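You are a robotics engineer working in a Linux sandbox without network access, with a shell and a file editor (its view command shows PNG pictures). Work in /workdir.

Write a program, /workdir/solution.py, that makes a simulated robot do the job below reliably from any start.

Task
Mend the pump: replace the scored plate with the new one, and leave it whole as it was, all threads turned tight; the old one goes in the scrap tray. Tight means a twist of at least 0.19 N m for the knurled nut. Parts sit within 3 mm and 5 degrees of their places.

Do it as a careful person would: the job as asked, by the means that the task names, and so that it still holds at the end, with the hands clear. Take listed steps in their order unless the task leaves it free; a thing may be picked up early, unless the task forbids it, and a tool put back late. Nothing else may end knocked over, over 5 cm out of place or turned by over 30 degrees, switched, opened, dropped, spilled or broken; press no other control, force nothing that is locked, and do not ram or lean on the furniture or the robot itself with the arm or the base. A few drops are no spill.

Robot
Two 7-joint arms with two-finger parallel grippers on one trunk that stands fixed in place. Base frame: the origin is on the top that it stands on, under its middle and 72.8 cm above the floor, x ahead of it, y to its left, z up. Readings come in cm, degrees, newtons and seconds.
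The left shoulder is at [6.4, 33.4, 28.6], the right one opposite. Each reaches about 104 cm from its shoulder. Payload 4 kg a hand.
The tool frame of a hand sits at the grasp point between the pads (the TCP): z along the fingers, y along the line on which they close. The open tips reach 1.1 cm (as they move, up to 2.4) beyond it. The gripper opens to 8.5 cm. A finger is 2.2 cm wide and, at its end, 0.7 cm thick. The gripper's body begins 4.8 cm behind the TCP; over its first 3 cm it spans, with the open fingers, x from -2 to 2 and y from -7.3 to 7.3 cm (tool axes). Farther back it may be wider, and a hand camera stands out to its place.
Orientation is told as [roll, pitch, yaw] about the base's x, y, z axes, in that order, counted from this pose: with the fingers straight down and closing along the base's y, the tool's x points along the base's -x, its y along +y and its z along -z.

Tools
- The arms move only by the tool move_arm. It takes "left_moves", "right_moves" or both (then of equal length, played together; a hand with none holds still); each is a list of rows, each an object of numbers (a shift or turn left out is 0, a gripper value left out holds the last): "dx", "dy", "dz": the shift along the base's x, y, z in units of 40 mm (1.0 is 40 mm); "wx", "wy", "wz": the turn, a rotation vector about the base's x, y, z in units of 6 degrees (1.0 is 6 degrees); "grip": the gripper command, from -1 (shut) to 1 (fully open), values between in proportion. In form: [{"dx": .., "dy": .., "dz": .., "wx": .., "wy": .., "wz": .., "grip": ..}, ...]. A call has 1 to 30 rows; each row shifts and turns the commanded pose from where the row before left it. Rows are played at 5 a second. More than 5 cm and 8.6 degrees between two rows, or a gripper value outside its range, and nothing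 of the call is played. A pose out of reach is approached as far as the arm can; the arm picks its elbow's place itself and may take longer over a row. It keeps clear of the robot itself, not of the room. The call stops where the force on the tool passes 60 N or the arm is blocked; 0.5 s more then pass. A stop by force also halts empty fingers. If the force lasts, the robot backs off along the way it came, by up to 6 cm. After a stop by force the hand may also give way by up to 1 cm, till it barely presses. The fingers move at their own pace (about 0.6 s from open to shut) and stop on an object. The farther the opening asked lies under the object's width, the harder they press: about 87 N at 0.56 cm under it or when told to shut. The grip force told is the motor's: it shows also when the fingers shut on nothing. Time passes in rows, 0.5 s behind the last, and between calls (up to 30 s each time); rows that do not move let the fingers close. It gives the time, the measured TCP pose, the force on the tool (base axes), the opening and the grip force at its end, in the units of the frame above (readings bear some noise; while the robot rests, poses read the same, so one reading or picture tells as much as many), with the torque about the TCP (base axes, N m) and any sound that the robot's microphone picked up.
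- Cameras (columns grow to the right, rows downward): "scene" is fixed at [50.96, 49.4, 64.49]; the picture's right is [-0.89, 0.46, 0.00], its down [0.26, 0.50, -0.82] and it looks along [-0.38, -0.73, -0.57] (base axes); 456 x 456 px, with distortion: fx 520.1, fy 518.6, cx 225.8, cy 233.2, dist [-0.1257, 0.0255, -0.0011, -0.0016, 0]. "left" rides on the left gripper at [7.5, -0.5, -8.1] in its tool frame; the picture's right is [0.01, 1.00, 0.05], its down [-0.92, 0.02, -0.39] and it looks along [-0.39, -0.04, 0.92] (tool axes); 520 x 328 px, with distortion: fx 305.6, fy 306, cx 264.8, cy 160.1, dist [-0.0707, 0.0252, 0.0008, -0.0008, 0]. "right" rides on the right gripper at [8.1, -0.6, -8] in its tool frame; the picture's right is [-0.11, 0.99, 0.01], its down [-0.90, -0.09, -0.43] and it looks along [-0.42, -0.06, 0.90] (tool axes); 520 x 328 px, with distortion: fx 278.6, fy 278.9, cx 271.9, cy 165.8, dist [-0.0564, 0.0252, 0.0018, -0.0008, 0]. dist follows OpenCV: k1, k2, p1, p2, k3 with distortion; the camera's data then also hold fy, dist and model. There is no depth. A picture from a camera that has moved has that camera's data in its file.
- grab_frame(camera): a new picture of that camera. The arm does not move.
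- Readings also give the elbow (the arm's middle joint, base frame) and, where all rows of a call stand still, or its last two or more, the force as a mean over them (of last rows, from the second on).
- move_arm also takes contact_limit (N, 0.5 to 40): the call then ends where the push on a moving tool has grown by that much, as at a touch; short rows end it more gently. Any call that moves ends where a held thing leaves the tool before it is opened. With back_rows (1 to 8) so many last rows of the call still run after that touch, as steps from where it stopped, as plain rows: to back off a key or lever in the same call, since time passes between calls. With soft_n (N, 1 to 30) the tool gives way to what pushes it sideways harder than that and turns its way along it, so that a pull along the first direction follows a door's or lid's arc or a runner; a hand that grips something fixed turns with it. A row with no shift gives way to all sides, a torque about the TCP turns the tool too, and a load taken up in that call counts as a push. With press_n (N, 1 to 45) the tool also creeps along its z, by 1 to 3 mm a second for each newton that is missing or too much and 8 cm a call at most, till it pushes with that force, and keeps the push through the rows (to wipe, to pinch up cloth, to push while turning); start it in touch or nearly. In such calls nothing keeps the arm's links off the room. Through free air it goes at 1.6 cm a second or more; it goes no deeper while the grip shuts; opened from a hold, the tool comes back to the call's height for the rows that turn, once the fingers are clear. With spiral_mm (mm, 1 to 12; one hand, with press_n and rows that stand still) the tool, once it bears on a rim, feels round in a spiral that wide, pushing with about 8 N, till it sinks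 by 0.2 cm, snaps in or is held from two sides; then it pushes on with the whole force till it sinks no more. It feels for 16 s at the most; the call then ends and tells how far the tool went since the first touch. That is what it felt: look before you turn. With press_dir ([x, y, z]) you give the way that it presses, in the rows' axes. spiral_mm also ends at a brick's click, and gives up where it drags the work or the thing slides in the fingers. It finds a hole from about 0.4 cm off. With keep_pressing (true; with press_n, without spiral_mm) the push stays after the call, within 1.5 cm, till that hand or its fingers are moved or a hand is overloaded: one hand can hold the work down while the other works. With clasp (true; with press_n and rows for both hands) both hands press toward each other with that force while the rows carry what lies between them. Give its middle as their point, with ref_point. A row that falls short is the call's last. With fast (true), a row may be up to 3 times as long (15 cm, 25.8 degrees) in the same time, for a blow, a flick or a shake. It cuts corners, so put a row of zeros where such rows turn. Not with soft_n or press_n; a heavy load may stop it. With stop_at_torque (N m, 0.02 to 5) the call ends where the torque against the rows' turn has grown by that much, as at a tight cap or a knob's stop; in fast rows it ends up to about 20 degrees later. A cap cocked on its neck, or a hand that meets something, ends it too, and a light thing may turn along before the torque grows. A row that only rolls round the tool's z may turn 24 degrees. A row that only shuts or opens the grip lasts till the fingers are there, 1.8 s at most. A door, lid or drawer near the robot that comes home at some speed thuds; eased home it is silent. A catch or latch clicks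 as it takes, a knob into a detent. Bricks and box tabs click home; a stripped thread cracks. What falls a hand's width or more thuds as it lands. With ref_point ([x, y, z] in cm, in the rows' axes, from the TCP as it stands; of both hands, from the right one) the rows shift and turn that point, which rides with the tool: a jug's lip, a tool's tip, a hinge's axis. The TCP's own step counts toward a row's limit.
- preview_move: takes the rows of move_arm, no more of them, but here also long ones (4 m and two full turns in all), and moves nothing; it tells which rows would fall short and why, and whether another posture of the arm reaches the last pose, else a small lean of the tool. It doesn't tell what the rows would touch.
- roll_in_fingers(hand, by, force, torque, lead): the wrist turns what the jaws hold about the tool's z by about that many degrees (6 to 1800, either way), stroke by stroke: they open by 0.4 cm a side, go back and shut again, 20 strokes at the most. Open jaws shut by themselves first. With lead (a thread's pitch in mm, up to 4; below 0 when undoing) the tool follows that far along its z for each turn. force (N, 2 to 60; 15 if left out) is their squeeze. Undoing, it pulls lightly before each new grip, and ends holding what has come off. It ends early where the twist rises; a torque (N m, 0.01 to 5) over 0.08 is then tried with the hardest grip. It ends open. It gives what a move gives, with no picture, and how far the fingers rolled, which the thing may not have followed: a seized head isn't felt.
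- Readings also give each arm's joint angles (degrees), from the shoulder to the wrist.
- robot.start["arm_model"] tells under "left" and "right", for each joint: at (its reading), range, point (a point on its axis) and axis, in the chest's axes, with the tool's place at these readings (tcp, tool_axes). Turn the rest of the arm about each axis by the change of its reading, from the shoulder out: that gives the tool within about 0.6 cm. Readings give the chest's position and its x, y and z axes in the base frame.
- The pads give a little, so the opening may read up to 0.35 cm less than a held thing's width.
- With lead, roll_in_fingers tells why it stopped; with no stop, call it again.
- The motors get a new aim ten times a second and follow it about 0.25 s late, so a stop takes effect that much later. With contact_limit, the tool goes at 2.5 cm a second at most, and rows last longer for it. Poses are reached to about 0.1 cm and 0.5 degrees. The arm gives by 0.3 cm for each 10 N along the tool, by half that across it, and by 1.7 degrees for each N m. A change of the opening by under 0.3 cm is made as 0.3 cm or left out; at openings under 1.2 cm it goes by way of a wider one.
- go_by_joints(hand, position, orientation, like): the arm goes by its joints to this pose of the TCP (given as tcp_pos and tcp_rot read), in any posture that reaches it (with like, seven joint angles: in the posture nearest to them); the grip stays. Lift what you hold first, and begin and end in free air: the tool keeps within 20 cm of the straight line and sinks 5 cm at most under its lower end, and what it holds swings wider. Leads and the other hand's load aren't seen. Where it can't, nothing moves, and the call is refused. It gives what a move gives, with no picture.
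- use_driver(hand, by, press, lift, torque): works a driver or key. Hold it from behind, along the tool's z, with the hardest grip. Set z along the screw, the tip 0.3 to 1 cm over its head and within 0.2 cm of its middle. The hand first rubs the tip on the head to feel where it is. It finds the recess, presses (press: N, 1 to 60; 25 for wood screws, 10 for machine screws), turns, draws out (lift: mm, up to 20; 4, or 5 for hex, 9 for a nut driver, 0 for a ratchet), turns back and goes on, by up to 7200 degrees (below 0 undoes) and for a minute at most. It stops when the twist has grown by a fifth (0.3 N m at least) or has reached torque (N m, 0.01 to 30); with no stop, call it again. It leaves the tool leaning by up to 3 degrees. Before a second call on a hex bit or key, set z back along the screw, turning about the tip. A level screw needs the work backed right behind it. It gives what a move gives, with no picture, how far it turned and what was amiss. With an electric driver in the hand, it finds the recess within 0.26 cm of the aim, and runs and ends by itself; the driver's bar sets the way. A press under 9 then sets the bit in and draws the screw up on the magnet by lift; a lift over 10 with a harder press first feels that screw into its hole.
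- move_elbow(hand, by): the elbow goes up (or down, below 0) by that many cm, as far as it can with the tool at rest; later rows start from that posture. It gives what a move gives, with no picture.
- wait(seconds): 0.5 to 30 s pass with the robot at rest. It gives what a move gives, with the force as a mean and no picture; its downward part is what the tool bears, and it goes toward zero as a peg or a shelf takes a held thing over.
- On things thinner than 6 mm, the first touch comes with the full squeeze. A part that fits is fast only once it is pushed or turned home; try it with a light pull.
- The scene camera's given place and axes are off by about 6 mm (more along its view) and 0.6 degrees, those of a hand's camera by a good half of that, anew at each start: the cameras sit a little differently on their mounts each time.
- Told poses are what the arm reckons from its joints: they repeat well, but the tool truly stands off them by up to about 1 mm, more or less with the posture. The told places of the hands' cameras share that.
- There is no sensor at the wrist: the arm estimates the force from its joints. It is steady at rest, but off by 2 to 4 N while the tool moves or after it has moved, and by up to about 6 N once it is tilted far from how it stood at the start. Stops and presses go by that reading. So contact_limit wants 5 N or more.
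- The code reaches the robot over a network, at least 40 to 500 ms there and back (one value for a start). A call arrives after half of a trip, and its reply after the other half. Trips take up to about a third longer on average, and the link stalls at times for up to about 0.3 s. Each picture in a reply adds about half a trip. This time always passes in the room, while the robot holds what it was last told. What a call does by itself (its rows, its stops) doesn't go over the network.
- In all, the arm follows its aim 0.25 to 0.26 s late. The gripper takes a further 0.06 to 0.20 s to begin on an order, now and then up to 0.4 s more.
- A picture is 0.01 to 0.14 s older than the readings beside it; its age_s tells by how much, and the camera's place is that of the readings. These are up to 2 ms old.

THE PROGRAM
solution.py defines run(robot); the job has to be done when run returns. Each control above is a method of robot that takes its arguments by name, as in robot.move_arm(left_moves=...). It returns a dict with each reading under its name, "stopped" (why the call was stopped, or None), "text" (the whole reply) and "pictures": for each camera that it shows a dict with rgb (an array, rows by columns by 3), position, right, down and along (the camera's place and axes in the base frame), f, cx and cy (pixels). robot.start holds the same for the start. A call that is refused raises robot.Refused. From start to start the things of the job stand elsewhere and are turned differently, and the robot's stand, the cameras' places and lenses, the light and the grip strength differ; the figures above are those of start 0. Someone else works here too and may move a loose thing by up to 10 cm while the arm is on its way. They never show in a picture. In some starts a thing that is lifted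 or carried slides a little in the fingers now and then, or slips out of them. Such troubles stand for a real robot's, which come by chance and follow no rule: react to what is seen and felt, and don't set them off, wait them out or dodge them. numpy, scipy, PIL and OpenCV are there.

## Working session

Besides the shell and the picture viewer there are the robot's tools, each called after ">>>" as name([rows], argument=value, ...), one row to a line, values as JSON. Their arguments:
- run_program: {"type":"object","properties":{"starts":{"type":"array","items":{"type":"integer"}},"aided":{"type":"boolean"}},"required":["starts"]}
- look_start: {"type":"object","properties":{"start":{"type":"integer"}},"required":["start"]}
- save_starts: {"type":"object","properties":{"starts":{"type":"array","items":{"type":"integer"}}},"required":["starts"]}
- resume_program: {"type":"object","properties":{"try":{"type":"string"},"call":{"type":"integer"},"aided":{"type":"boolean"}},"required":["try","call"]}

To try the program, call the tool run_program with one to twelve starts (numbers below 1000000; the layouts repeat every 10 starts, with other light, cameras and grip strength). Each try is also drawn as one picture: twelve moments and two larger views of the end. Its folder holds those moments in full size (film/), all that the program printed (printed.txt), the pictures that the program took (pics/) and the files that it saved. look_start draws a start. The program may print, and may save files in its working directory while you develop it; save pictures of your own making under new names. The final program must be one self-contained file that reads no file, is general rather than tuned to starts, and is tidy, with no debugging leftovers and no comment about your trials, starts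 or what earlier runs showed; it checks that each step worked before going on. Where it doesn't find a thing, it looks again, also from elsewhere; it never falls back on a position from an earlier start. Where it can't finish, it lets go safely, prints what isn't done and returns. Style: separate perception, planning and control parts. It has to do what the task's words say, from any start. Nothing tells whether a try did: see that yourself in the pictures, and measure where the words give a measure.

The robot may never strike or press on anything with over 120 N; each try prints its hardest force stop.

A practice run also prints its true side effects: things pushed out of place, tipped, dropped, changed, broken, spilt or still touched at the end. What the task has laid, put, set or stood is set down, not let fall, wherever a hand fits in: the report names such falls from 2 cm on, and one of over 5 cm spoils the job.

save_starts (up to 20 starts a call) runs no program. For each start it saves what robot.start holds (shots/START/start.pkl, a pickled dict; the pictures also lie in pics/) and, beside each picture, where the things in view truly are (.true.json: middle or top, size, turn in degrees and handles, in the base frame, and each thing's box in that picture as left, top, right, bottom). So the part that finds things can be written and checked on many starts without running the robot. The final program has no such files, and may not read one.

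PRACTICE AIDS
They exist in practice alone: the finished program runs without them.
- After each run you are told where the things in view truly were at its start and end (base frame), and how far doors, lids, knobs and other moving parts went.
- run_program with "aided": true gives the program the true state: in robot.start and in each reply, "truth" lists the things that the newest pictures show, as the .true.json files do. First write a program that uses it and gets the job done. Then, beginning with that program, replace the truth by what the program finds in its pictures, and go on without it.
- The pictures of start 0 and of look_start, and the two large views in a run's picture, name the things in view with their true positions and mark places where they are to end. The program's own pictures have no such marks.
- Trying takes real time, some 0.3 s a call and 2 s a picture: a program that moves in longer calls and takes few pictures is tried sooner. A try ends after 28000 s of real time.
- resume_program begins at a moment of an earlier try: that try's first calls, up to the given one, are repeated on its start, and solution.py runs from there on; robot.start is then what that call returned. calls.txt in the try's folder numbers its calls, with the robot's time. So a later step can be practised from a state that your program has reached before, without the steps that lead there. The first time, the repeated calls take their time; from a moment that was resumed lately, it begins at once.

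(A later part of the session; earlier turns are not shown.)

View /workdir/dev/a.png

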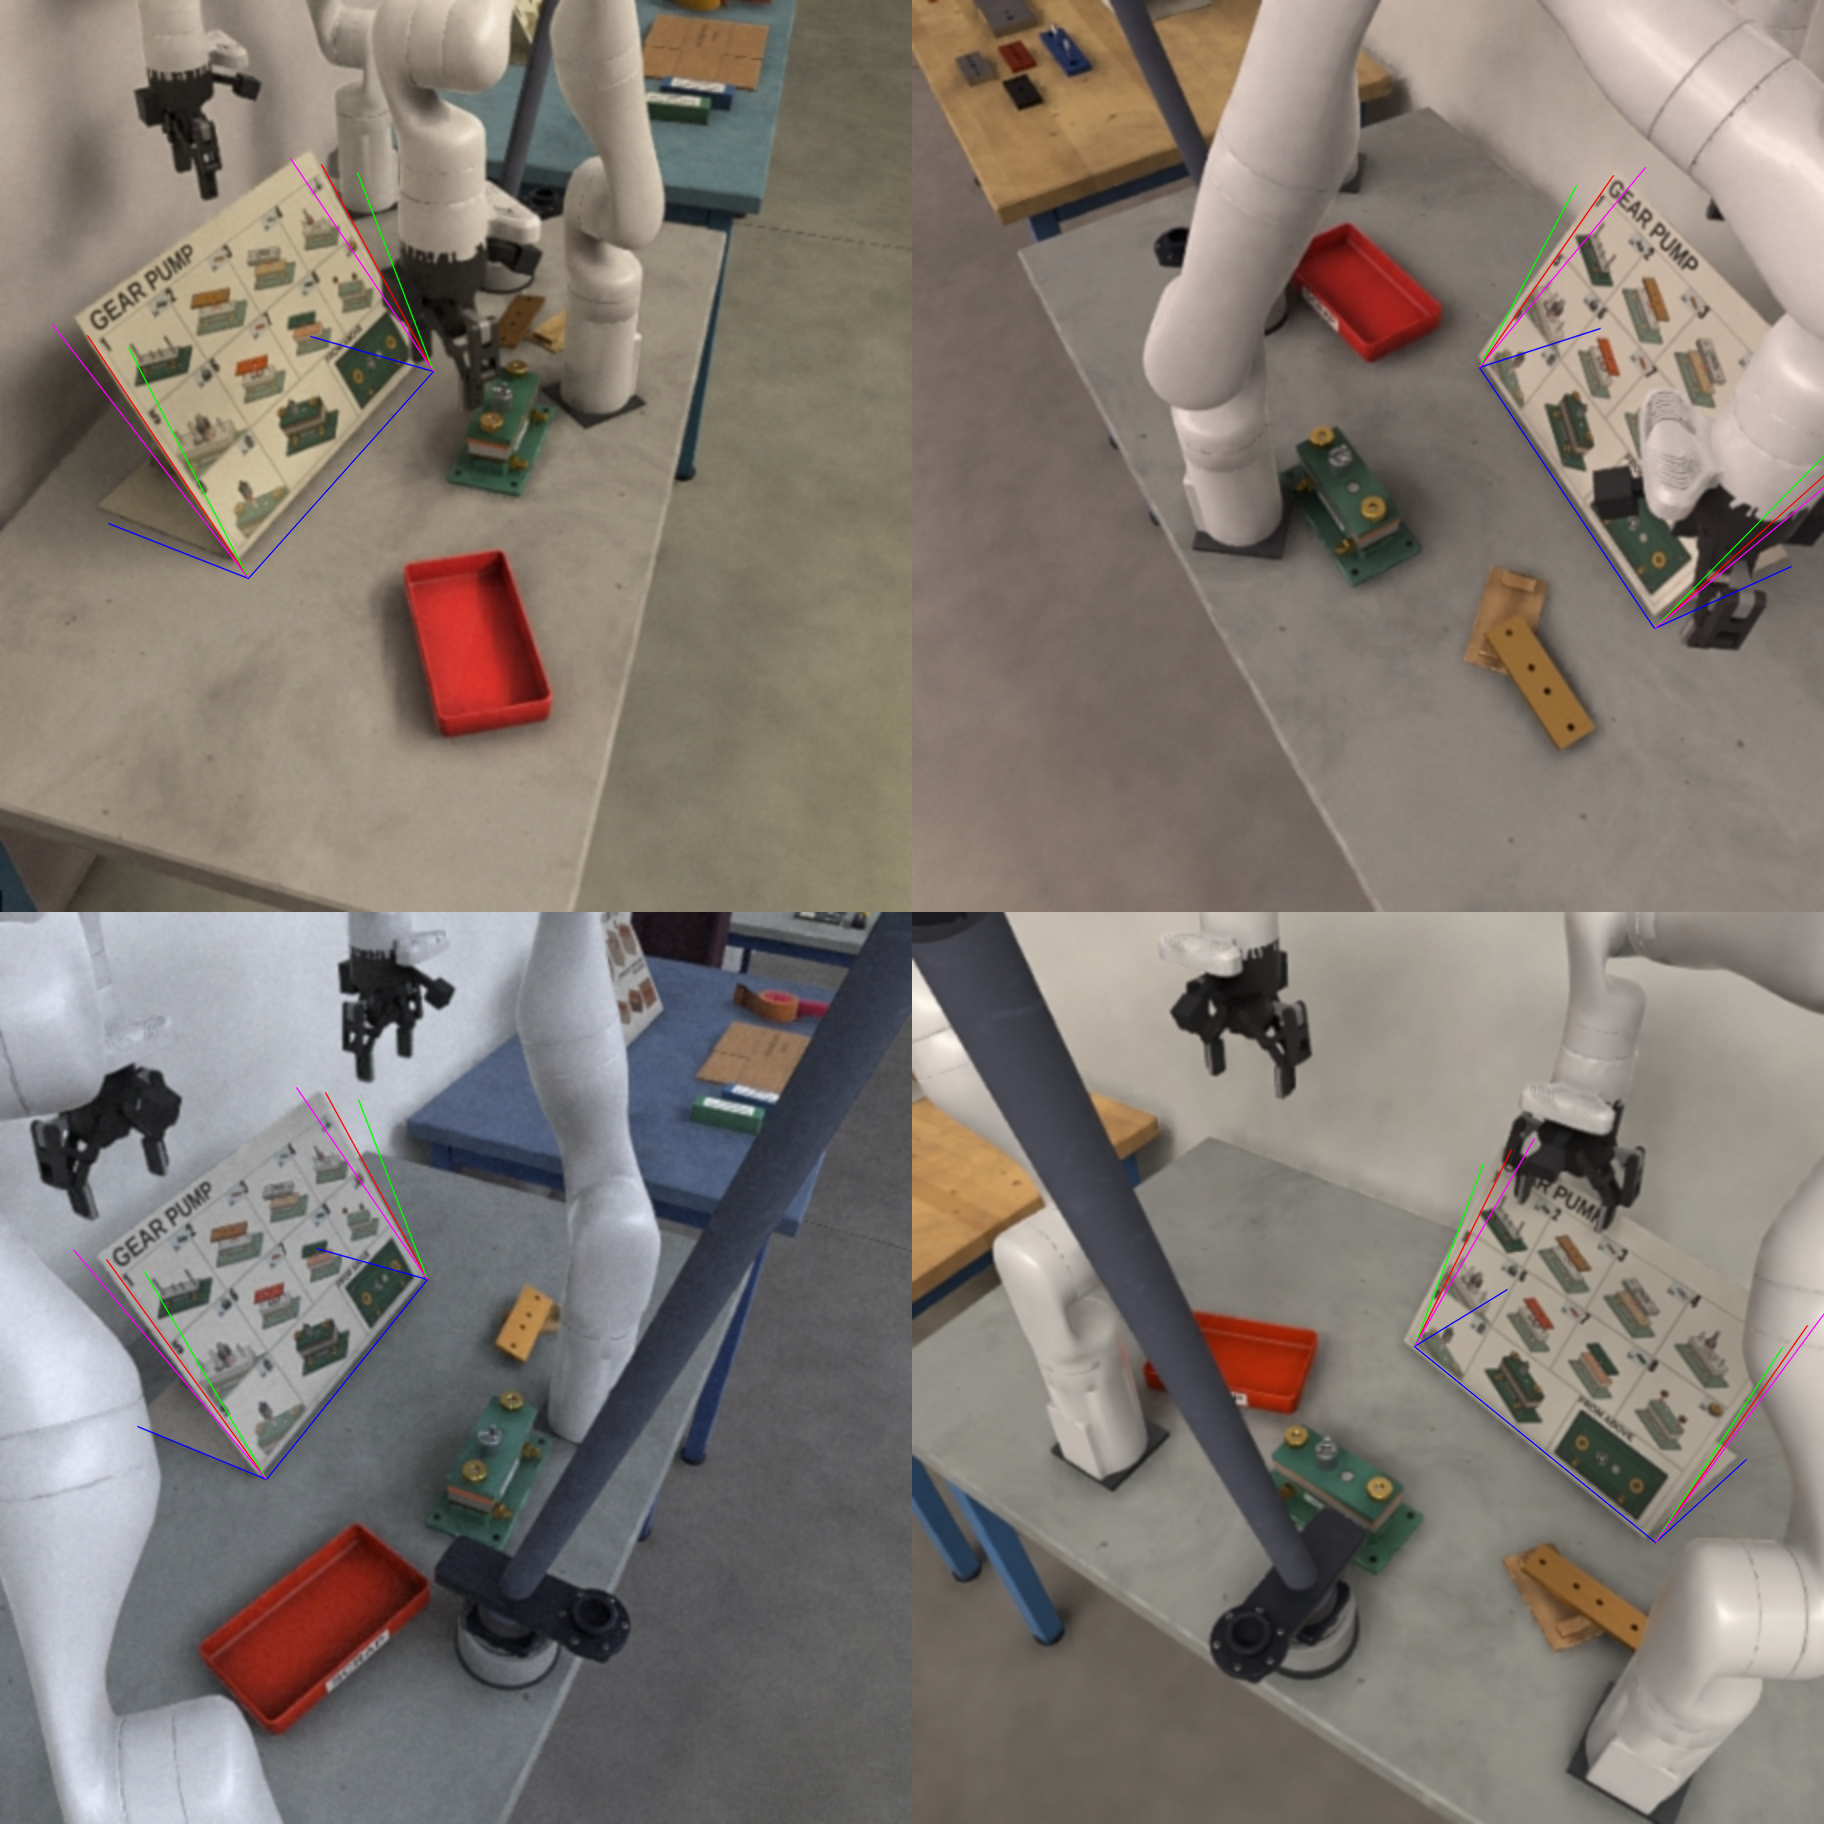

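```bash
cd /workdir && ls && cat dev/early.py && cat dev/simplan.py && wc -l src/*.py
```

```text
dev
pics
runs
shots
solution.py
src
start0
"""the map right after find_pump, with the true leaflet"""
import sys; sys.path.insert(0,'/workdir/dev')
from dv import *
from simplan import states,mapimg
def leaflet(run):
    for f in sorted(glob.glob(run+'/pics/*.true.json'),key=lambda f:int(f.split('/')[-1].split('_')[0])):
        for t in json.load(open(f)):
            if t['name']=='pump leaflet': return t
def early(run):
    S=states(run); rep=shim.restore(S[1]); late=shim.restore(S[2]); sc=rep.scene
    e=seen(run); n=int([l for l in open(run+'/log.txt') if 'match_pump' in l][0].split('_')[0])
    sc.stand_pump(sc.on_bench(late.scene.pump.pose)); sc.map_bench(rep.overviews+[view(run,n)],sc.things()); return rep,late
def withleaf(sc,t,label):
    im=mapimg(sc,label=label)
    if t:
        c=apply(shift(*t['centre'])@turn(z=t['yaw']),at_height(SQUARE*t['size'][:2]/2,0.0)); i,j=Map.cells(c)
        cv2.polylines(im,[np.stack([519-j,309-i],-1).astype(np.int32)],True,(255,255,0),1)
    return im
if __name__=='__main__':
    ims=[]
    for r in sys.argv[1:]:
        run='runs/'+r; rep,late=early(run); t=leaflet(run); late.scene.map_bench(late.overviews,late.scene.things([late.scene.parts["new plate"]]))
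        ims+=[withleaf(rep.scene,t,r),withleaf(late.scene,t,'late')]
    mont(ims,4)
import sys; sys.path.insert(0,'/workdir/dev')
from dv import *
def states(run): return sorted(glob.glob(run+'/state_*.pkl'),key=lambda f:int(f.split('_')[-1][:-4]))
def mapimg(sc,ways=(),label=''):
    t=Terrain(sc); im=np.zeros(Map.SIZE+(3,),np.uint8); im[sc.bench.inside]=(90,60,60); im[sc.bench.free]=(170,170,170)
    c=t.clutter>sc.level; im[c]=np.clip(im[c]*0.6+(t.clutter[c]-sc.level)[:,None]*[0,0,5],0,255)
    k=t.known>sc.level+0.05; im[k]=np.clip([0,90,0]+(t.known[k]-sc.level)[:,None]*[0,18,10],0,255)
    for w,h in ways: cv2.polylines(im,[np.stack(Map.cells(w[:,:3,3])[::-1],-1).astype(np.int32)],False,(255,0,0) if h=='left' else (255,0,255),1)
    im=np.ascontiguousarray(im[10:310,60:520][::-1,::-1]); cv2.putText(im,label,(3,16),0,0.6,(0,255,255),1); return im
def simulate(rep,verbose=True):
    sc,pl=rep.scene,rep.planner; pl.reserved={}; pl.refused=[]; t0=time.time()
    st=pl.station(); out=[f"station {st.cost:.0f} {st.hand} d={np.round(difference(st.goal,sc.pump.pose),1) if st.hand else ''}"]
    if st.hand: sc.stand_pump(st.goal)
    hand=st.hand or 'left'; ways=[]; tool=None; img=None; ok=True
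    rep.reserve_room(hand)
    for n,place in [(n,'bench') for n in STRIP_ORDER]+[('scored plate','tray')]+[(n,'seat') for n in ['new plate',*STRIP_ORDER[::-1]]]:
        p=sc.parts[n]; o=n.split()[0][:4]+':'
        if place=='seat': pl.reserved.clear()
        for k in range(3):
            m=pl.move(p,place,hand)
            if not np.isfinite(m.cost): o+='INF'; ok=False; break
            a=Terrain(sc).above(shift(z=3.5)@p.pose@m.grasp,p.width+2,NO_LOAD,False)
            if tool is not None and m.hand==hand and Terrain(sc).route(hand,tool,a,p.width+2,NO_LOAD) is None: o+='NOWAY0'; ok=False
            hand=m.hand; p.state='held'; load=apply(inverse(m.grasp),p.shape.hull); a=Terrain(sc).above(p.pose@m.grasp,p.width,load,False); l0=tilt(a@FINGERS_DOWN); p.pose=a@inverse(m.grasp)
            m2=pl.move(p,place,hand,m.grasp)
            if not np.isfinite(m2.cost): o+='INF2'; ok=False; break
            T_=Terrain(sc); b=T_.above(m2.goal@m.grasp,p.width,load,False); w=T_.route(hand,a,b,p.width,load)
            if w is None: o+='NOWAY'; ok=False
            elif place!='seat' or n=='new plate': ways.append((w,hand))
            l1=tilt(b@FINGERS_DOWN); o+=f"{hand[0]}{m.cost:.0f}"+(f"({l0:.0f},{l1:.0f})" if max(l0,l1)>1 else '')+(f"^{w[:,2,3].max():.0f}" if w is not None and w[:,2,3].max()>17 else '')
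            p.pose=m2.goal; p.state='seated' if m2.place=='seat' else 'loose'; tool=Terrain(sc).above(shift(z=3.5)@m2.goal@m.grasp,p.width+2,NO_LOAD,False)
            if m2.place==place: break
            o+='>'
        pl.reserved.pop(p,None); out.append(o)
        if n=='new plate': img=mapimg(sc,ways)
    if verbose: print(' '.join(out),f'{time.time()-t0:.0f}s')
    return ok,img
if __name__=='__main__':
    ims=[]
    for s in sys.argv[2:]:
        rep=shim.restore(states(f'runs/{sys.argv[1]}_start{s}')[2]); rep.scene.map_bench(rep.overviews,rep.scene.things([rep.scene.parts['new plate']])); print(s,end=' ')
        ok,im=simulate(rep); cv2.putText(im,s,(3,16),0,0.6,(0,255,255),1); ims.append(im)
    mont(ims,4 if len(ims)>6 else 3)
   126 src/p0_base.py
   292 src/p1_shapes.py
   304 src/p2_see.py
   541 src/p3_scene.py
   440 src/p4_plan.py
   772 src/p5_control.py
   105 src/p6_job.py
  2580 total
```

```bash
cd /workdir && cat src/p3_scene.py
```

```text
def calibrate(sightings, shape, pose, leeway):
    """Find how a camera truly sits, from the poses that a shape seems to have in its views.

    The shape stands upright near the pose, at the pose's height. The leeway is how far its size
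    may be off. Gives the camera's correction, the shape's true pose and its relative size.
    """
    marks = [view.edges_of(shape, seen)[:, 0] for view, seen in sightings]
    pixels = [view.project(apply(seen, points)) for (view, seen), points in zip(sightings, marks)]

    def unpack(values):
        values = values * [0.3, 0.3, 0.4, 0.5, 0.5, 0.5, 1, 1, 3, leeway]
        return nudged(np.eye(4), values), shift(*values[6:8]) @ pose @ turn(z=values[8]), 1 + values[9]

    def misfit(values):
        correction, true_pose, size = unpack(values)
        gaps = [view.project(apply(true_pose, size * points), view.told_pose @ correction) - seen
                for (view, _), points, seen in zip(sightings, marks, pixels)]
        return np.concatenate([values, *[8 * gap.ravel() / np.sqrt(len(gap)) for gap in gaps]])

    return unpack(least_squares(misfit, np.zeros(10)).x)


class Map:
    """The cells of all maps of the bench."""
    STEP = 0.4
    PLACES = lattice(np.arange(-50, 100, STEP), np.arange(-115, 115, STEP))
    SIZE = PLACES.shape[:2]

    @staticmethod
    def cells(points):
        return tuple(np.clip((points[..., k] - Map.PLACES[0, 0, k]) / Map.STEP + 0.5, 0, Map.SIZE[k] - 1).astype(int)
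                     for k in (0, 1))

    @staticmethod
    def paint(layer, corners, value):
        cv2.fillConvexPoly(layer, cv2.convexHull(np.stack(Map.cells(corners)[::-1], -1).astype(np.int32)), value)

    @staticmethod
    def distance_to(mask):
        return distance_to(mask) * Map.STEP

    @staticmethod
    def relief(things, level):
        """The height of the topmost of the things at each cell."""
        layer = np.full(Map.SIZE, level, np.float32)
        bodies = [apply(thing.pose, prism.corners) for thing in things for prism in thing.shape.solids]
        for corners in sorted(bodies, key=lambda body: body[:, 2].max()):
            Map.paint(layer, corners, float(corners[:, 2].max()))
        return layer


def headroom(layer, poses, points):
    """The least height of the points over the layer of a map, at each of the poses."""
    placed = apply(poses, points)
    return (placed[..., 2] - layer[Map.cells(placed)]).min(-1)


class BenchMap:
    """Where the bench ends, and where something unknown stands on it."""

    def __init__(self):
        self.inside = np.ones(Map.SIZE, bool)
        self.looks, self.plain = np.zeros(Map.SIZE), np.zeros(Map.SIZE)
        self.stand = np.zeros(Map.SIZE, np.float32)  # the heights of the leaflet's stand

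    @property
    def cluttered(self):
        return (self.plain <= 0.4 * self.looks + 0.3) | (self.stand > 0)

    @property
    def free(self):
        opened = ndimage.binary_opening(self.inside & ~self.cluttered, np.ones((5, 5)))
        return large_patches(opened, 60 / Map.STEP ** 2)

    def heights(self):
        """How high the clutter may rise."""
        plain = large_patches(ndimage.binary_opening(~self.cluttered, np.ones((5, 5))), 60 / Map.STEP ** 2)
        return ~plain * np.minimum(1.5 + STAND_SLOPE * Map.distance_to(plain), STAND_HEIGHT)

    def find_stand(self, front):
        """Find the leaflet's stand by the long straight rim that it turns to the front. It leans back from there."""
        clutter, bare, steps = self.cluttered & self.inside, self.free, np.arange(-30, 31)
        rims = Map.PLACES[clutter & (Map.distance_to(bare) < 0.5)][::3]
        longest = 27
        for back, along in direction(np.arange(0, 360, 2)[:, None] + [0, 90]):
            lines = rims[(rims - front) @ back > 0, None] + steps[:, None] * along
            backed = np.all([clutter[Map.cells(lines + depth * back)] for depth in (1, 3, 5)], 0)
            lengths = np.mean([backed & bare[Map.cells(lines - gap * back)] for gap in (0.5, 1.5, 2.5)], 0).sum(1)
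            if lengths.max(initial=0) > longest:
                longest, line = lengths.max(), lines[lengths.argmax()]
                first, *_, last = line[longest_run(ndimage.binary_closing(backed[lengths.argmax()], np.ones(3)))]
                depth, aside = (Map.PLACES - first) @ back, np.abs((Map.PLACES - (first + last) / 2) @ along)
                within = (depth > 0) & (depth < 0.8 * STAND_HEIGHT) & (aside < length(last - first) / 2 + 1.5)
                self.stand[:] = within * np.minimum(1.5 + STAND_SLOPE * depth, STAND_HEIGHT)

    def add(self, view, level, things):
        """Take in a view; near and steep looks count most, and what the known things hide not at all."""
        places = at_height(Map.PLACES, level)
        cells, distance = view.cells(places), length(places - view.eye)
        steep = distance < 2 * (view.eye[2] - level)
        weight = view.sight_past(things)[cells] * steep * (60 / np.maximum(distance, 30)) ** 2
        self.looks += weight
        self.plain += weight * view.plain[cells]
        view.forget()

    def declare(self, things, margin, plain):
        mask = Map.distance_to(Map.relief(things, -np.inf) > -np.inf) <= margin
        self.looks[mask], self.plain[mask] = 8, 8 * plain

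    def stations(self, near):
        """Places to look at for a search of the bench, the nearest first."""
        places = near[:2] + disc_of_points(96, 24)
        return places[Map.distance_to(self.free)[Map.cells(places)] < 7]

    def find_borders(self, views, level, anchors):
        """Find the rectangle of long straight edges round the anchors, which are on the bench."""
        places = Map.PLACES[::3, ::3]
        points = at_height(places, level)
        tones = np.array([np.log(cv2.GaussianBlur(view.image, (0, 0), 2.5)[view.cells(points)] + 0.1) for view in views])
        unseen = ndimage.binary_dilation([~view.sees(points) for view in views], np.ones((1, 3, 3)))
        slopes = np.array([np.ma.median(np.ma.array(slope, mask=np.repeat(unseen[..., None], 3, 3)), 0).filled(0)
                           for slope in np.gradient(tones, axis=(1, 2))])
        normals = direction(np.arange(360))
        offsets = (anchors @ normals.T).max(0) + 4
        lengths = []
        for normal, offset in zip(normals, offsets):
            across, along = (length(np.tensordot(way, slopes, 1)) for way in (normal, normal[::-1] * [1, -1]))
            beyond = (places @ normal - offset) / (3 * Map.STEP)
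            votes = beyond[(across > 0.009) & (across > 3 * along) & (beyond > 0)]
            lengths.append(3 * Map.STEP * np.bincount(votes.astype(int), minlength=1))
        first = np.reshape([found.max() for found in lengths], (4, 90)).sum(0).argmax()
        for side in range(first, 360, 90):
            borders = 3 * Map.STEP * np.flatnonzero(lengths[side] > max(30, 0.7 * lengths[side].max()))
            self.inside &= Map.PLACES @ normals[side] < offsets[side] + (borders[0] if len(borders) else 5)


@dataclass(eq=False)
class Thing:
    name: str
    shape: Shape = None
    pose: np.ndarray = None

    @property
    def centre(self):
        return apply(self.pose, self.shape.middle[None])[0]


ROBOT = Thing("robot", Shape(TRUNK), np.eye(4))


@dataclass(eq=False)
class Part(Thing):
    design: Design = None
    scale: float = 1.0
    state: str = "seated"  # or "loose", "held", "lost"
    spin: float = 0.0  # how it was turned in its seat
    fell: bool = False  # since it was last held

    @property
    def is_round(self):
        return bool(self.design.tipped)

    @property
    def is_nut(self):
        return self.design.prisms is NUT

    @property
    def width(self):
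        return self.design.width * self.scale

    @property
    def wriggle(self):
        """By how many degrees it is wriggled for each cm that it is moved to and fro."""
        return 50 if self.is_round else 6

    @property
    def seat(self):
        return frame(self.design.seat[:3, :3], self.design.seat[:3, 3] * self.scale) @ turn(z=self.spin)

    def width_in(self, grasps):
        """Its size between the fingers: across it, or from face to face."""
        return np.where(np.abs(grasps[..., 2, 1]) > 0.7, self.shape.height, self.width)

    def twins(self, pose):
        """The poses in which it looks the same as in this one, which comes first."""
        return pose @ turn(z=np.arange(0, 360, self.design.period))

    def twin_near(self, pose, other):
        return min(self.twins(pose), key=lambda twin: difference(twin, other)[1])


# How far a pose may be off in a fit: along x, y and z, and about them.
FLAT = (0.5, 0.5, 0.02, 0, 0, 5)
FIXED = (0.01, 0.01, 0, 0, 0, 0)
STEADY = (0.3, 0.3, 0.05, 1, 1, 4)
FREE = (0.7, 0.7, 0.7, 10, 10, 10)
# The support from which a match is worth a closer look, is believed where it was expected, is believed
# anywhere, and needs no rival tried.
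HINTED, SEEN, SURE, BEYOND_DOUBT = 0.2, 0.33, 0.48, 0.6


def distinct(matches, gap):
    """The matches worth a closer look, but for those that lie within the gap of an earlier one."""
    kept = []
    for match in matches:
        if match.support > HINTED and all(difference(match.pose, other.pose)[0] > gap for other in kept):
            kept.append(match)
    return kept


class Scene:
    """What is known of the things on the bench."""

    def __init__(self):
        self.level, self.scale = 0.0, 1.0
        self.bench = BenchMap()
        self.pump, self.tray = Thing("pump"), Thing("scrap tray")
        self.parts = {name: Part(name, design=design) for name, design in DESIGNS.items()}
        self.parts["new plate"].state = "lost"
        self.assemblies = {}
        self.resize(1.0)

    def resize(self, factor):
        self.scale *= factor
        self.assemblies.clear()
        self.pump.shape = Shape([prism.scaled(self.scale) for prism in PUMP_BASE])
        for part in self.parts.values():
            part.scale, part.shape = self.scale, Shape([prism.scaled(self.scale) for prism in part.design.prisms])

    def parts_that_are(self, *states):
        return [part for part in self.parts.values() if part.state in states]

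    def things(self, without=()):
        """All that stands in a known place."""
        things = [self.pump, self.tray, *self.parts_that_are("seated", "loose")]
        return [thing for thing in things if thing.pose is not None and thing not in without]

    def around(self, pose, without):
        """The things that may hide something at this pose."""
        near = [thing for thing in self.things() if length(thing.centre - pose[:3, 3]) < thing.shape.radius + 9]
        return [thing for thing in near + self.parts_that_are("held") if thing not in without]

    @property
    def over_pump(self):
        """The parts that may hide the pump, but don't sit in it."""
        return [part for part in self.parts_that_are("loose", "held") if length((part.centre - self.pump.centre)[:2]) < 7
                or part.state == "held"]

    @property
    def assembly(self):
        """The pump with what sits in it, as one shape."""
        seated = tuple(self.parts_that_are("seated"))
        if seated not in self.assemblies:
            prisms = [prism.placed(part.seat) for part in seated for prism in part.shape.prisms]
            self.assemblies[seated] = Shape(self.pump.shape.prisms + prisms)
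        return self.assemblies[seated]

    def map_bench(self, views, things):
        """Map the bench anew, with these things known to stand on it."""
        things, self.bench = [ROBOT, *things], BenchMap()
        anchors = np.vstack([*COLUMNS.values(), *[thing.centre[:2] for thing in things]])
        self.bench.find_borders([view for view in views if view.eye[2] > 45], self.level, anchors)
        for view in views:
            self.bench.add(view, self.level, things)
        self.bench.declare(things, 1.0, True)
        self.bench.find_stand(anchors.mean(0))
        self.gauge_clutter()

    def gauge_clutter(self):
        """Reckon how high the clutter may be. What lies round the new plate is its rest."""
        heights, plate = self.bench.heights(), self.parts["new plate"]
        if plate.pose is not None:
            heights = np.where(length(Map.PLACES - plate.centre[:2]) < 16, np.minimum(heights, REST_HEIGHT), heights)
        self.clutter = np.maximum(heights, self.bench.stand).astype(np.float32)

    def note_obstacle(self, part, pose):
        """Something unknown kept the part from coming down at this pose."""
        self.bench.declare([replace(part, pose=pose)], 0, False)

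    def note_spin(self, part):
        """Keep how a round part is turned in its seat, so that it goes back the same."""
        if part.is_round and part.state == "seated":
            part.spin = heading(inverse(self.pump.pose @ part.design.seat) @ part.pose)
            self.assemblies.clear()

    def drop(self, part, pose):
        """Take a part to have fallen straight down from this pose."""
        seat = self.seat_of(part)
        level = Map.relief(self.things([part]), self.level)[Map.cells(pose[:3, 3])]
        if length((pose - seat)[:2, 3]) < 0.3:
            level = seat[2, 3] + THREAD_LENGTH * part.is_nut
        part.pose, part.state, part.fell = shift(z=level - pose[2, 3]) @ pose, "lost", True

    def on_bench(self, pose):
        return shift(*pose[:2, 3], self.level) @ turn(z=heading(pose))

    def stand_pump(self, pose):
        """Take the pump to stand here, with its parts in their seats."""
        self.pump.pose = pose
        for part in self.parts_that_are("seated"):
            part.pose = pose @ part.seat

    def forget_pump(self):
        for thing in [self.pump, *self.parts_that_are("seated")]:
            thing.pose = None

    def move_pump(self, pose):
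        motion = pose @ inverse(self.pump.pose)
        for thing in [self.pump, *self.parts_that_are("seated")]:
            thing.pose = motion @ thing.pose

    def seat_of(self, part):
        """Where the part belongs. The idler's teeth have to follow the drive gear's."""
        seat, drive = self.pump.pose @ part.seat, self.parts["drive gear"]
        if part.name == "idler gear" and drive.state == "seated":
            drive_seat = self.seat_of(drive)
            return seat @ turn(z=heading(inverse(drive.twin_near(drive.pose, drive_seat)) @ drive_seat))
        return seat

    def rise_of(self, part):
        return part.pose[2, 3] - self.seat_of(part)[2, 3]

    def is_in_seat(self, part):
        """Whether the part is home; a nut may still be high on its stud."""
        offset = part.pose[:2, 3] - self.seat_of(part)[:2, 3]
        allowed = THREAD_LENGTH + 0.25 if part.is_nut else 0.25
        return length(offset) < 0.3 and abs(self.rise_of(part)) < allowed and tilt(part.pose) < 5

    def is_at(self, part, place):
        if place == "seat" or part.state != "loose":
            return place == "seat" and part.state == "seated"
        if place == "bench":
            apart = length(apply(self.pump.pose, self.pump.shape.hull) - apply(part.pose, part.shape.hull)[:, None])
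            return tilt(part.pose) < 8 and part.pose[2, 3] < self.level + 0.5 and apart.min() > 1
        corners = apply(inverse(self.tray.pose) @ part.pose, part.shape.corners)
        return np.all(np.abs(corners) < self.tray.shape.corners.max(0))

    def sightings(self, shape, views, level, yaws):
        """Poses where several distant views seem to show a shape, the likeliest first."""
        places = at_height(Map.PLACES[::3, ::3], level)
        seen = np.array([view.sees(places + UP) for view in views])
        votes = (seen & np.array([view.colours[shape.colour][view.cells(places + UP)] >= 1 for view in views])).sum(0)
        places = places[distance_to((votes >= 2) & (votes > 0.3 * seen.sum(0))) < 3.5]
        matches = []
        for view in views:
            matches += [fit(shape, pose, [view], (1, 1, 0.05, 3, 3, 5), reach=7)
                        for pose in search(shape, [view], places, turn(z=yaws), 3 * Map.STEP, 2)]
            view.forget()

        def backing(match):
            return sum(other.support ** 3 for other in matches if difference(match.pose, other.pose)[0] < 4)

        return [match.pose for match in distinct(sorted(matches, key=lambda match: -backing(match) * match.support), 6)]

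    def match_pump(self, view, radius, yaws, spread):
        """The best match of the whole pump near its known pose."""
        places = at_height(self.pump.pose[:2, 3] + disc_of_points(radius, 0.7), self.level)
        starts = search(self.assembly, [view], places, turn(z=heading(self.pump.pose) + np.array(yaws)), 0.7, 2)
        return best_of(improved(Match(start, 0), self.assembly, [view], spread, self.over_pump) for start in starts)

    def pump_sightings(self, views):
        """The pump's pose as each of the views shows it. While it is whole, they also tell which way round it is."""
        found = [(view, self.match_pump(view, 3, (-4, 0, 4), FREE)) for view in views]
        found = [(view, match.pose) for view, match in found if match.support > SURE]
        ways = (0, 180) if self.parts["coupling"].state == "seated" else (0,)
        matches = max(([fit(self.assembly, pose @ turn(z=way), [view], FREE) for view, pose in found] for way in ways),
                      key=lambda group: sum(match.support for match in group))
        return [(view, match.pose) for (view, _), match in zip(found, matches)]

    def spot_pump(self, view):
        """Update the pump's pose. The parts have play, so the last word is the base's own edges'."""
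        match = fit(self.assembly, self.on_bench(self.pump.pose), [view], FLAT, self.over_pump)
        if match.support < SURE:
            match = improved(match, self.assembly, [view], (0.8, 0.8, 0.02, 0, 0, 8), self.over_pump)
        if match.support < SURE:
            match = best_of([match, self.match_pump(view, 11, np.arange(-60, 61, 6), FLAT)])
        if match.support < SEEN:
            return False
        self.move_pump(match.pose)
        around = self.around(match.pose, [self.pump])
        self.move_pump(fit(self.pump.shape, match.pose, [view], (0.05, 0.05, 0.01, 0, 0, 0.3), around, 3).pose)
        return True

    def shows_pump(self, view):
        """Whether what little may show of the pump past a held plate is where it is expected."""
        match = fit(self.assembly, self.pump.pose, [view], FLAT, self.over_pump)
        return match.support > HINTED and np.all(np.array(difference(match.pose, self.pump.pose)) < (0.15, 1))

    def pump_stands_flat(self, view):
        match = fit(self.assembly, self.pump.pose, [view], FREE, self.over_pump)
        return match.support > SEEN and np.all(np.array(difference(match.pose, self.pump.pose)) < (0.3, 1.5))

    def match_in_seat(self, part, view):
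        """The best match of the part upright on its studs or its pin, at about its known height."""
        seat = self.seat_of(part)
        around = self.around(seat, [part])
        spins = [0] if part.is_nut or not part.is_round else np.arange(0, part.design.period, 9)
        rises = [0, -0.15, 0.15] if part.is_nut else [0]
        starts = [shift(*seat[:2, 3], part.pose[2, 3] + rise) @ turn(z=heading(part.twin_near(seat, part.pose)) + spin)
                  for spin in spins for rise in rises]
        spread = (0.02, 0.02, 0.3, 0, 0, 0) if part.is_nut else (0.1, 0.1, 0.03, 0, 0, 5)
        return best_of(fit(part.shape, start, [view], spread, around, 4) for start in starts)

    def ground_for(self, part):
        """The map of the heights that the part could lie at. A small one fits under overhangs."""
        relief = Map.relief(self.things([part, *self.parts_that_are("loose")]), self.level)
        return ndimage.grey_erosion(relief, 3) if part.is_round else relief

    def at_rest(self, part, eye):
        """The part resting on level ground, where it would look much the same to the eye."""
        tilts = np.array([0, 180, *(part.design.tipped or [90])])
        righting = turn(*unit(np.cross(UP, part.pose[:3, 2] + [1e-6, 0, 0])) * min(tilts - tilt(part.pose), key=abs))
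        resting = replace(part, pose=standing(part.shape, righting @ part.pose[None])[0])
        level, ray = self.ground_for(part)[Map.cells(part.centre)], part.centre - eye
        place = eye + ray * (level + resting.centre[2] - eye[2]) / ray[2]
        return replace(part, pose=shift(*place[:2], level) @ resting.pose)

    def can_lie(self, part, around):
        """Whether the part would rest on something here. The leaflet's drawings and the old plate's scores don't count."""
        corners, cell = apply(part.pose, part.shape.corners), Map.cells(part.centre)
        under = Map.relief(around, self.level)[Map.cells(np.vstack([apply(part.pose, part.shape.hull), part.centre]))]
        highest = max(under.max() + 0.8, self.level + 4 * (self.clutter[cell] > 0 or not part.is_round))
        core = apply(part.pose, part.shape.core)
        sunk = np.any([thing.shape.contains(apply(inverse(thing.pose), core)) for thing in [*around, ROBOT]], 0)
        on_scores = any(thing.name == "scored plate" and length(thing.centre - part.centre) < 3.2 for thing in around)
        return (self.level - (0.3 if part.is_round else 0.7) < corners[:, 2].min() < highest and sunk.mean() < 0.2
                and self.bench.stand[cell] < 10 and not (part.is_nut and on_scores))

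    def match_loose(self, part, start, views):
        """The match of the part from this pose on, if it can lie there; on level ground if that fits."""
        around = self.around(start, [part])
        free = improved(fit(part.shape, start, views, FREE, around), part.shape, views, FREE, around)
        resting = self.at_rest(replace(part, pose=free.pose), np.mean([view.eye for view in views], 0))
        spins = turn(z=np.arange(0, part.design.period, 20 if part.is_round else 180))
        level = best_of(fit(part.shape, resting.pose @ spin, views, FLAT, around, pivot=shift(*resting.centre))
                        for spin in spins)
        matches = [level, free] if level.support > 0.85 * free.support else [free, level]
        return next((match for match in matches if self.can_lie(replace(part, pose=match.pose), around)), best_of([]))

    def locate(self, part, views, near, radius):
        """The best matches of the part in some views, within the radius of a point.

        The smaller the radius, the more of the ways in which it may lie are tried in full.
        """
        blinded = [view.without(self.things([part])) for view in views]
        ground, matches = self.ground_for(part), []
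        for attitudes, step in likely_attitudes(part):
            step, count, per_place = (step, 9, 3) if radius > 3 else (0.6 * step, 16, 16)
            places = near[:2] + disc_of_points(radius, step)
            places = places[self.bench.inside[Map.cells(places)] & (self.bench.stand[Map.cells(places)] < 10)]
            starts = search(part.shape, blinded, at_height(places, ground[Map.cells(places)]),
                            standing(part.shape, attitudes), step, count, ground, per_place)
            if not matches and length((near - self.seat_of(part)[:3, 3])[:2]) < 1.5:  # it may be stuck on its pins
                starts += list(shift(z=np.arange(4)) @ self.seat_of(part))
            for start in starts:
                match = self.match_loose(part, start, views)
                own = fit(part.shape, match.pose, blinded, FIXED, self.around(start, [part]))
                matches.append(Match(match.pose, np.sqrt(match.support * own.support)))
            if best_of(matches).support > BEYOND_DOUBT:
                break
        return distinct(sorted(matches, key=lambda match: -match.support), 4)

    def place(self, part, pose):
        part.pose = pose if part.pose is None else part.twin_near(pose, part.pose)
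        part.state = "seated" if self.is_in_seat(part) else "loose"

    def spot(self, part, view):
        """Update the part's pose and state from a close view. Tells whether it was seen about where it was."""
        if length((part.pose - self.seat_of(part))[:2, 3]) < 1 and tilt(part.pose) < 10:
            match = self.match_in_seat(part, view)
        else:
            around = self.around(part.pose, [part])
            if len(view.edges_of(part.shape, part.pose, around)) < 36:  # it is all but hidden from here
                return True
            match = fit(part.shape, part.pose, [view], STEADY, around, pivot=shift(*part.centre))
        needed = HINTED if part.state == "seated" else SEEN
        if match.support < (HINTED if part.state == "seated" else BEYOND_DOUBT):
            rival = self.match_loose(part, part.pose, [view])
            if rival.support > max(match.support + 0.08, SEEN):
                match = rival
        if match.support > needed:
            self.place(part, match.pose)
        return match.support > needed

    def spot_neighbours(self, part, views):
        """Update the poses of the loose parts that a fallen one may have struck."""
        for other in self.parts_that_are("loose"):
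            if other is not part and length(other.centre - part.centre) < 16:
                unmoved = fit(other.shape, other.pose, views, STEADY, self.around(other.pose, [other]))
                if unmoved.support < SEEN:
                    moved = best_of(self.locate(other, views, other.centre, 8))
                    if moved.support > SURE:
                        self.place(other, moved.pose)

    def spot_held(self, part, view, tool):
        """Update the pose of a part in the fingers, where it may have slid or swung. Tells whether it was seen."""
        pads = tool @ shift(z=fingertip(part.width_in(inverse(part.pose) @ tool)) - part.design.pinch)
        spin = 0 if part.is_nut else 5 if part.is_round else 1
        match = fit(part.shape, part.pose, [view], (0.1, 0.1, 0.03, 0.2, 0.3, spin), pivot=pads)
        slides = [(0, 0, 0)] if match.support > SURE else itertools.product((0, -0.4, 0.4), (0, 0.4), (0, -8, 8))
        slid = best_of(fit(part.shape, pads @ shift(x, 0, z) @ turn(y=swing) @ inverse(pads) @ part.pose, [view],
                           (0.5, 0.1, 0.5, 2, 8, spin), reach=8, pivot=pads) for x, z, swing in slides)
        match = slid if slid.support > match.support + 0.04 else match
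        if match.support > HINTED:
            part.pose = match.pose
        return match.support > HINTED

    def spot_tray(self, views):
        """Find the tray as the rectangle over which the views show red, both at its foot and at its rim."""
        levels = np.array([at_height(Map.PLACES, self.level + height) for height in (0, TRAY_HEIGHT)])
        seen = np.array([view.sees(levels).all(0) for view in views])
        red = (seen & np.array([ndimage.binary_fill_holes(view.colours["red"])[view.cells(levels)].all(0)
                                for view in views])).sum(0)
        mask = ndimage.binary_opening(ndimage.binary_closing(red > 0.5 * seen.sum(0), np.ones((5, 5))), np.ones((3, 3)))
        found = []
        for outline in cv2.findContours(mask.astype(np.uint8), cv2.RETR_EXTERNAL, cv2.CHAIN_APPROX_SIMPLE)[0]:
            outline = Map.PLACES[outline[:, 0, 1], outline[:, 0, 0]].astype(np.float32)
            centre, sides, yaw = cv2.minAreaRect(outline)
            if 16 < max(sides) < 32 and 8 < min(sides) < 20 and cv2.contourArea(outline) > 0.6 * np.prod(sides):
                found.append((shift(*centre, self.level) @ turn(z=yaw + 90 * np.argmax(sides)), sorted(sides)[::-1]))
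        if found:
            self.tray.pose, sides = min(found, key=lambda item: difference(item[0], self.pump.pose)[0])
            self.tray.shape = tray_shape(*sides)
        return bool(found)


def likely_attitudes(part):
    """The ways in which a part can lie, the likelier first, each with the spacing of the places to try."""
    if part.is_round:
        spins = turn(z=np.arange(0, part.design.period, 15 if part.design.period < 100 else 30))
        tips = [turn(z=yaw) @ turn(y=tip) for yaw in range(0, 360, 15) for tip in part.design.tipped]
        return [(np.vstack([spins, turn(x=180) @ spins, *[tip @ spins[::2] for tip in tips]]), 0.4)]
    leans = [turn(y=pitch) @ turn(x=roll) for pitch in range(-40, 41, 20) for roll in (0, 25, 50, 70, 90)]
    return [(turn(z=np.arange(0, 180, 6)), 0.7), (np.vstack([turn(z=np.arange(0, 360, 10)) @ lean for lean in leans]), 1.0)]


def standing(shape, attitudes):
    x, y, _ = apply(attitudes, shape.middle[None])[:, 0].T
    return shift(-x, -y, -apply(attitudes, shape.corners)[..., 2].min(1)) @ attitudes
```

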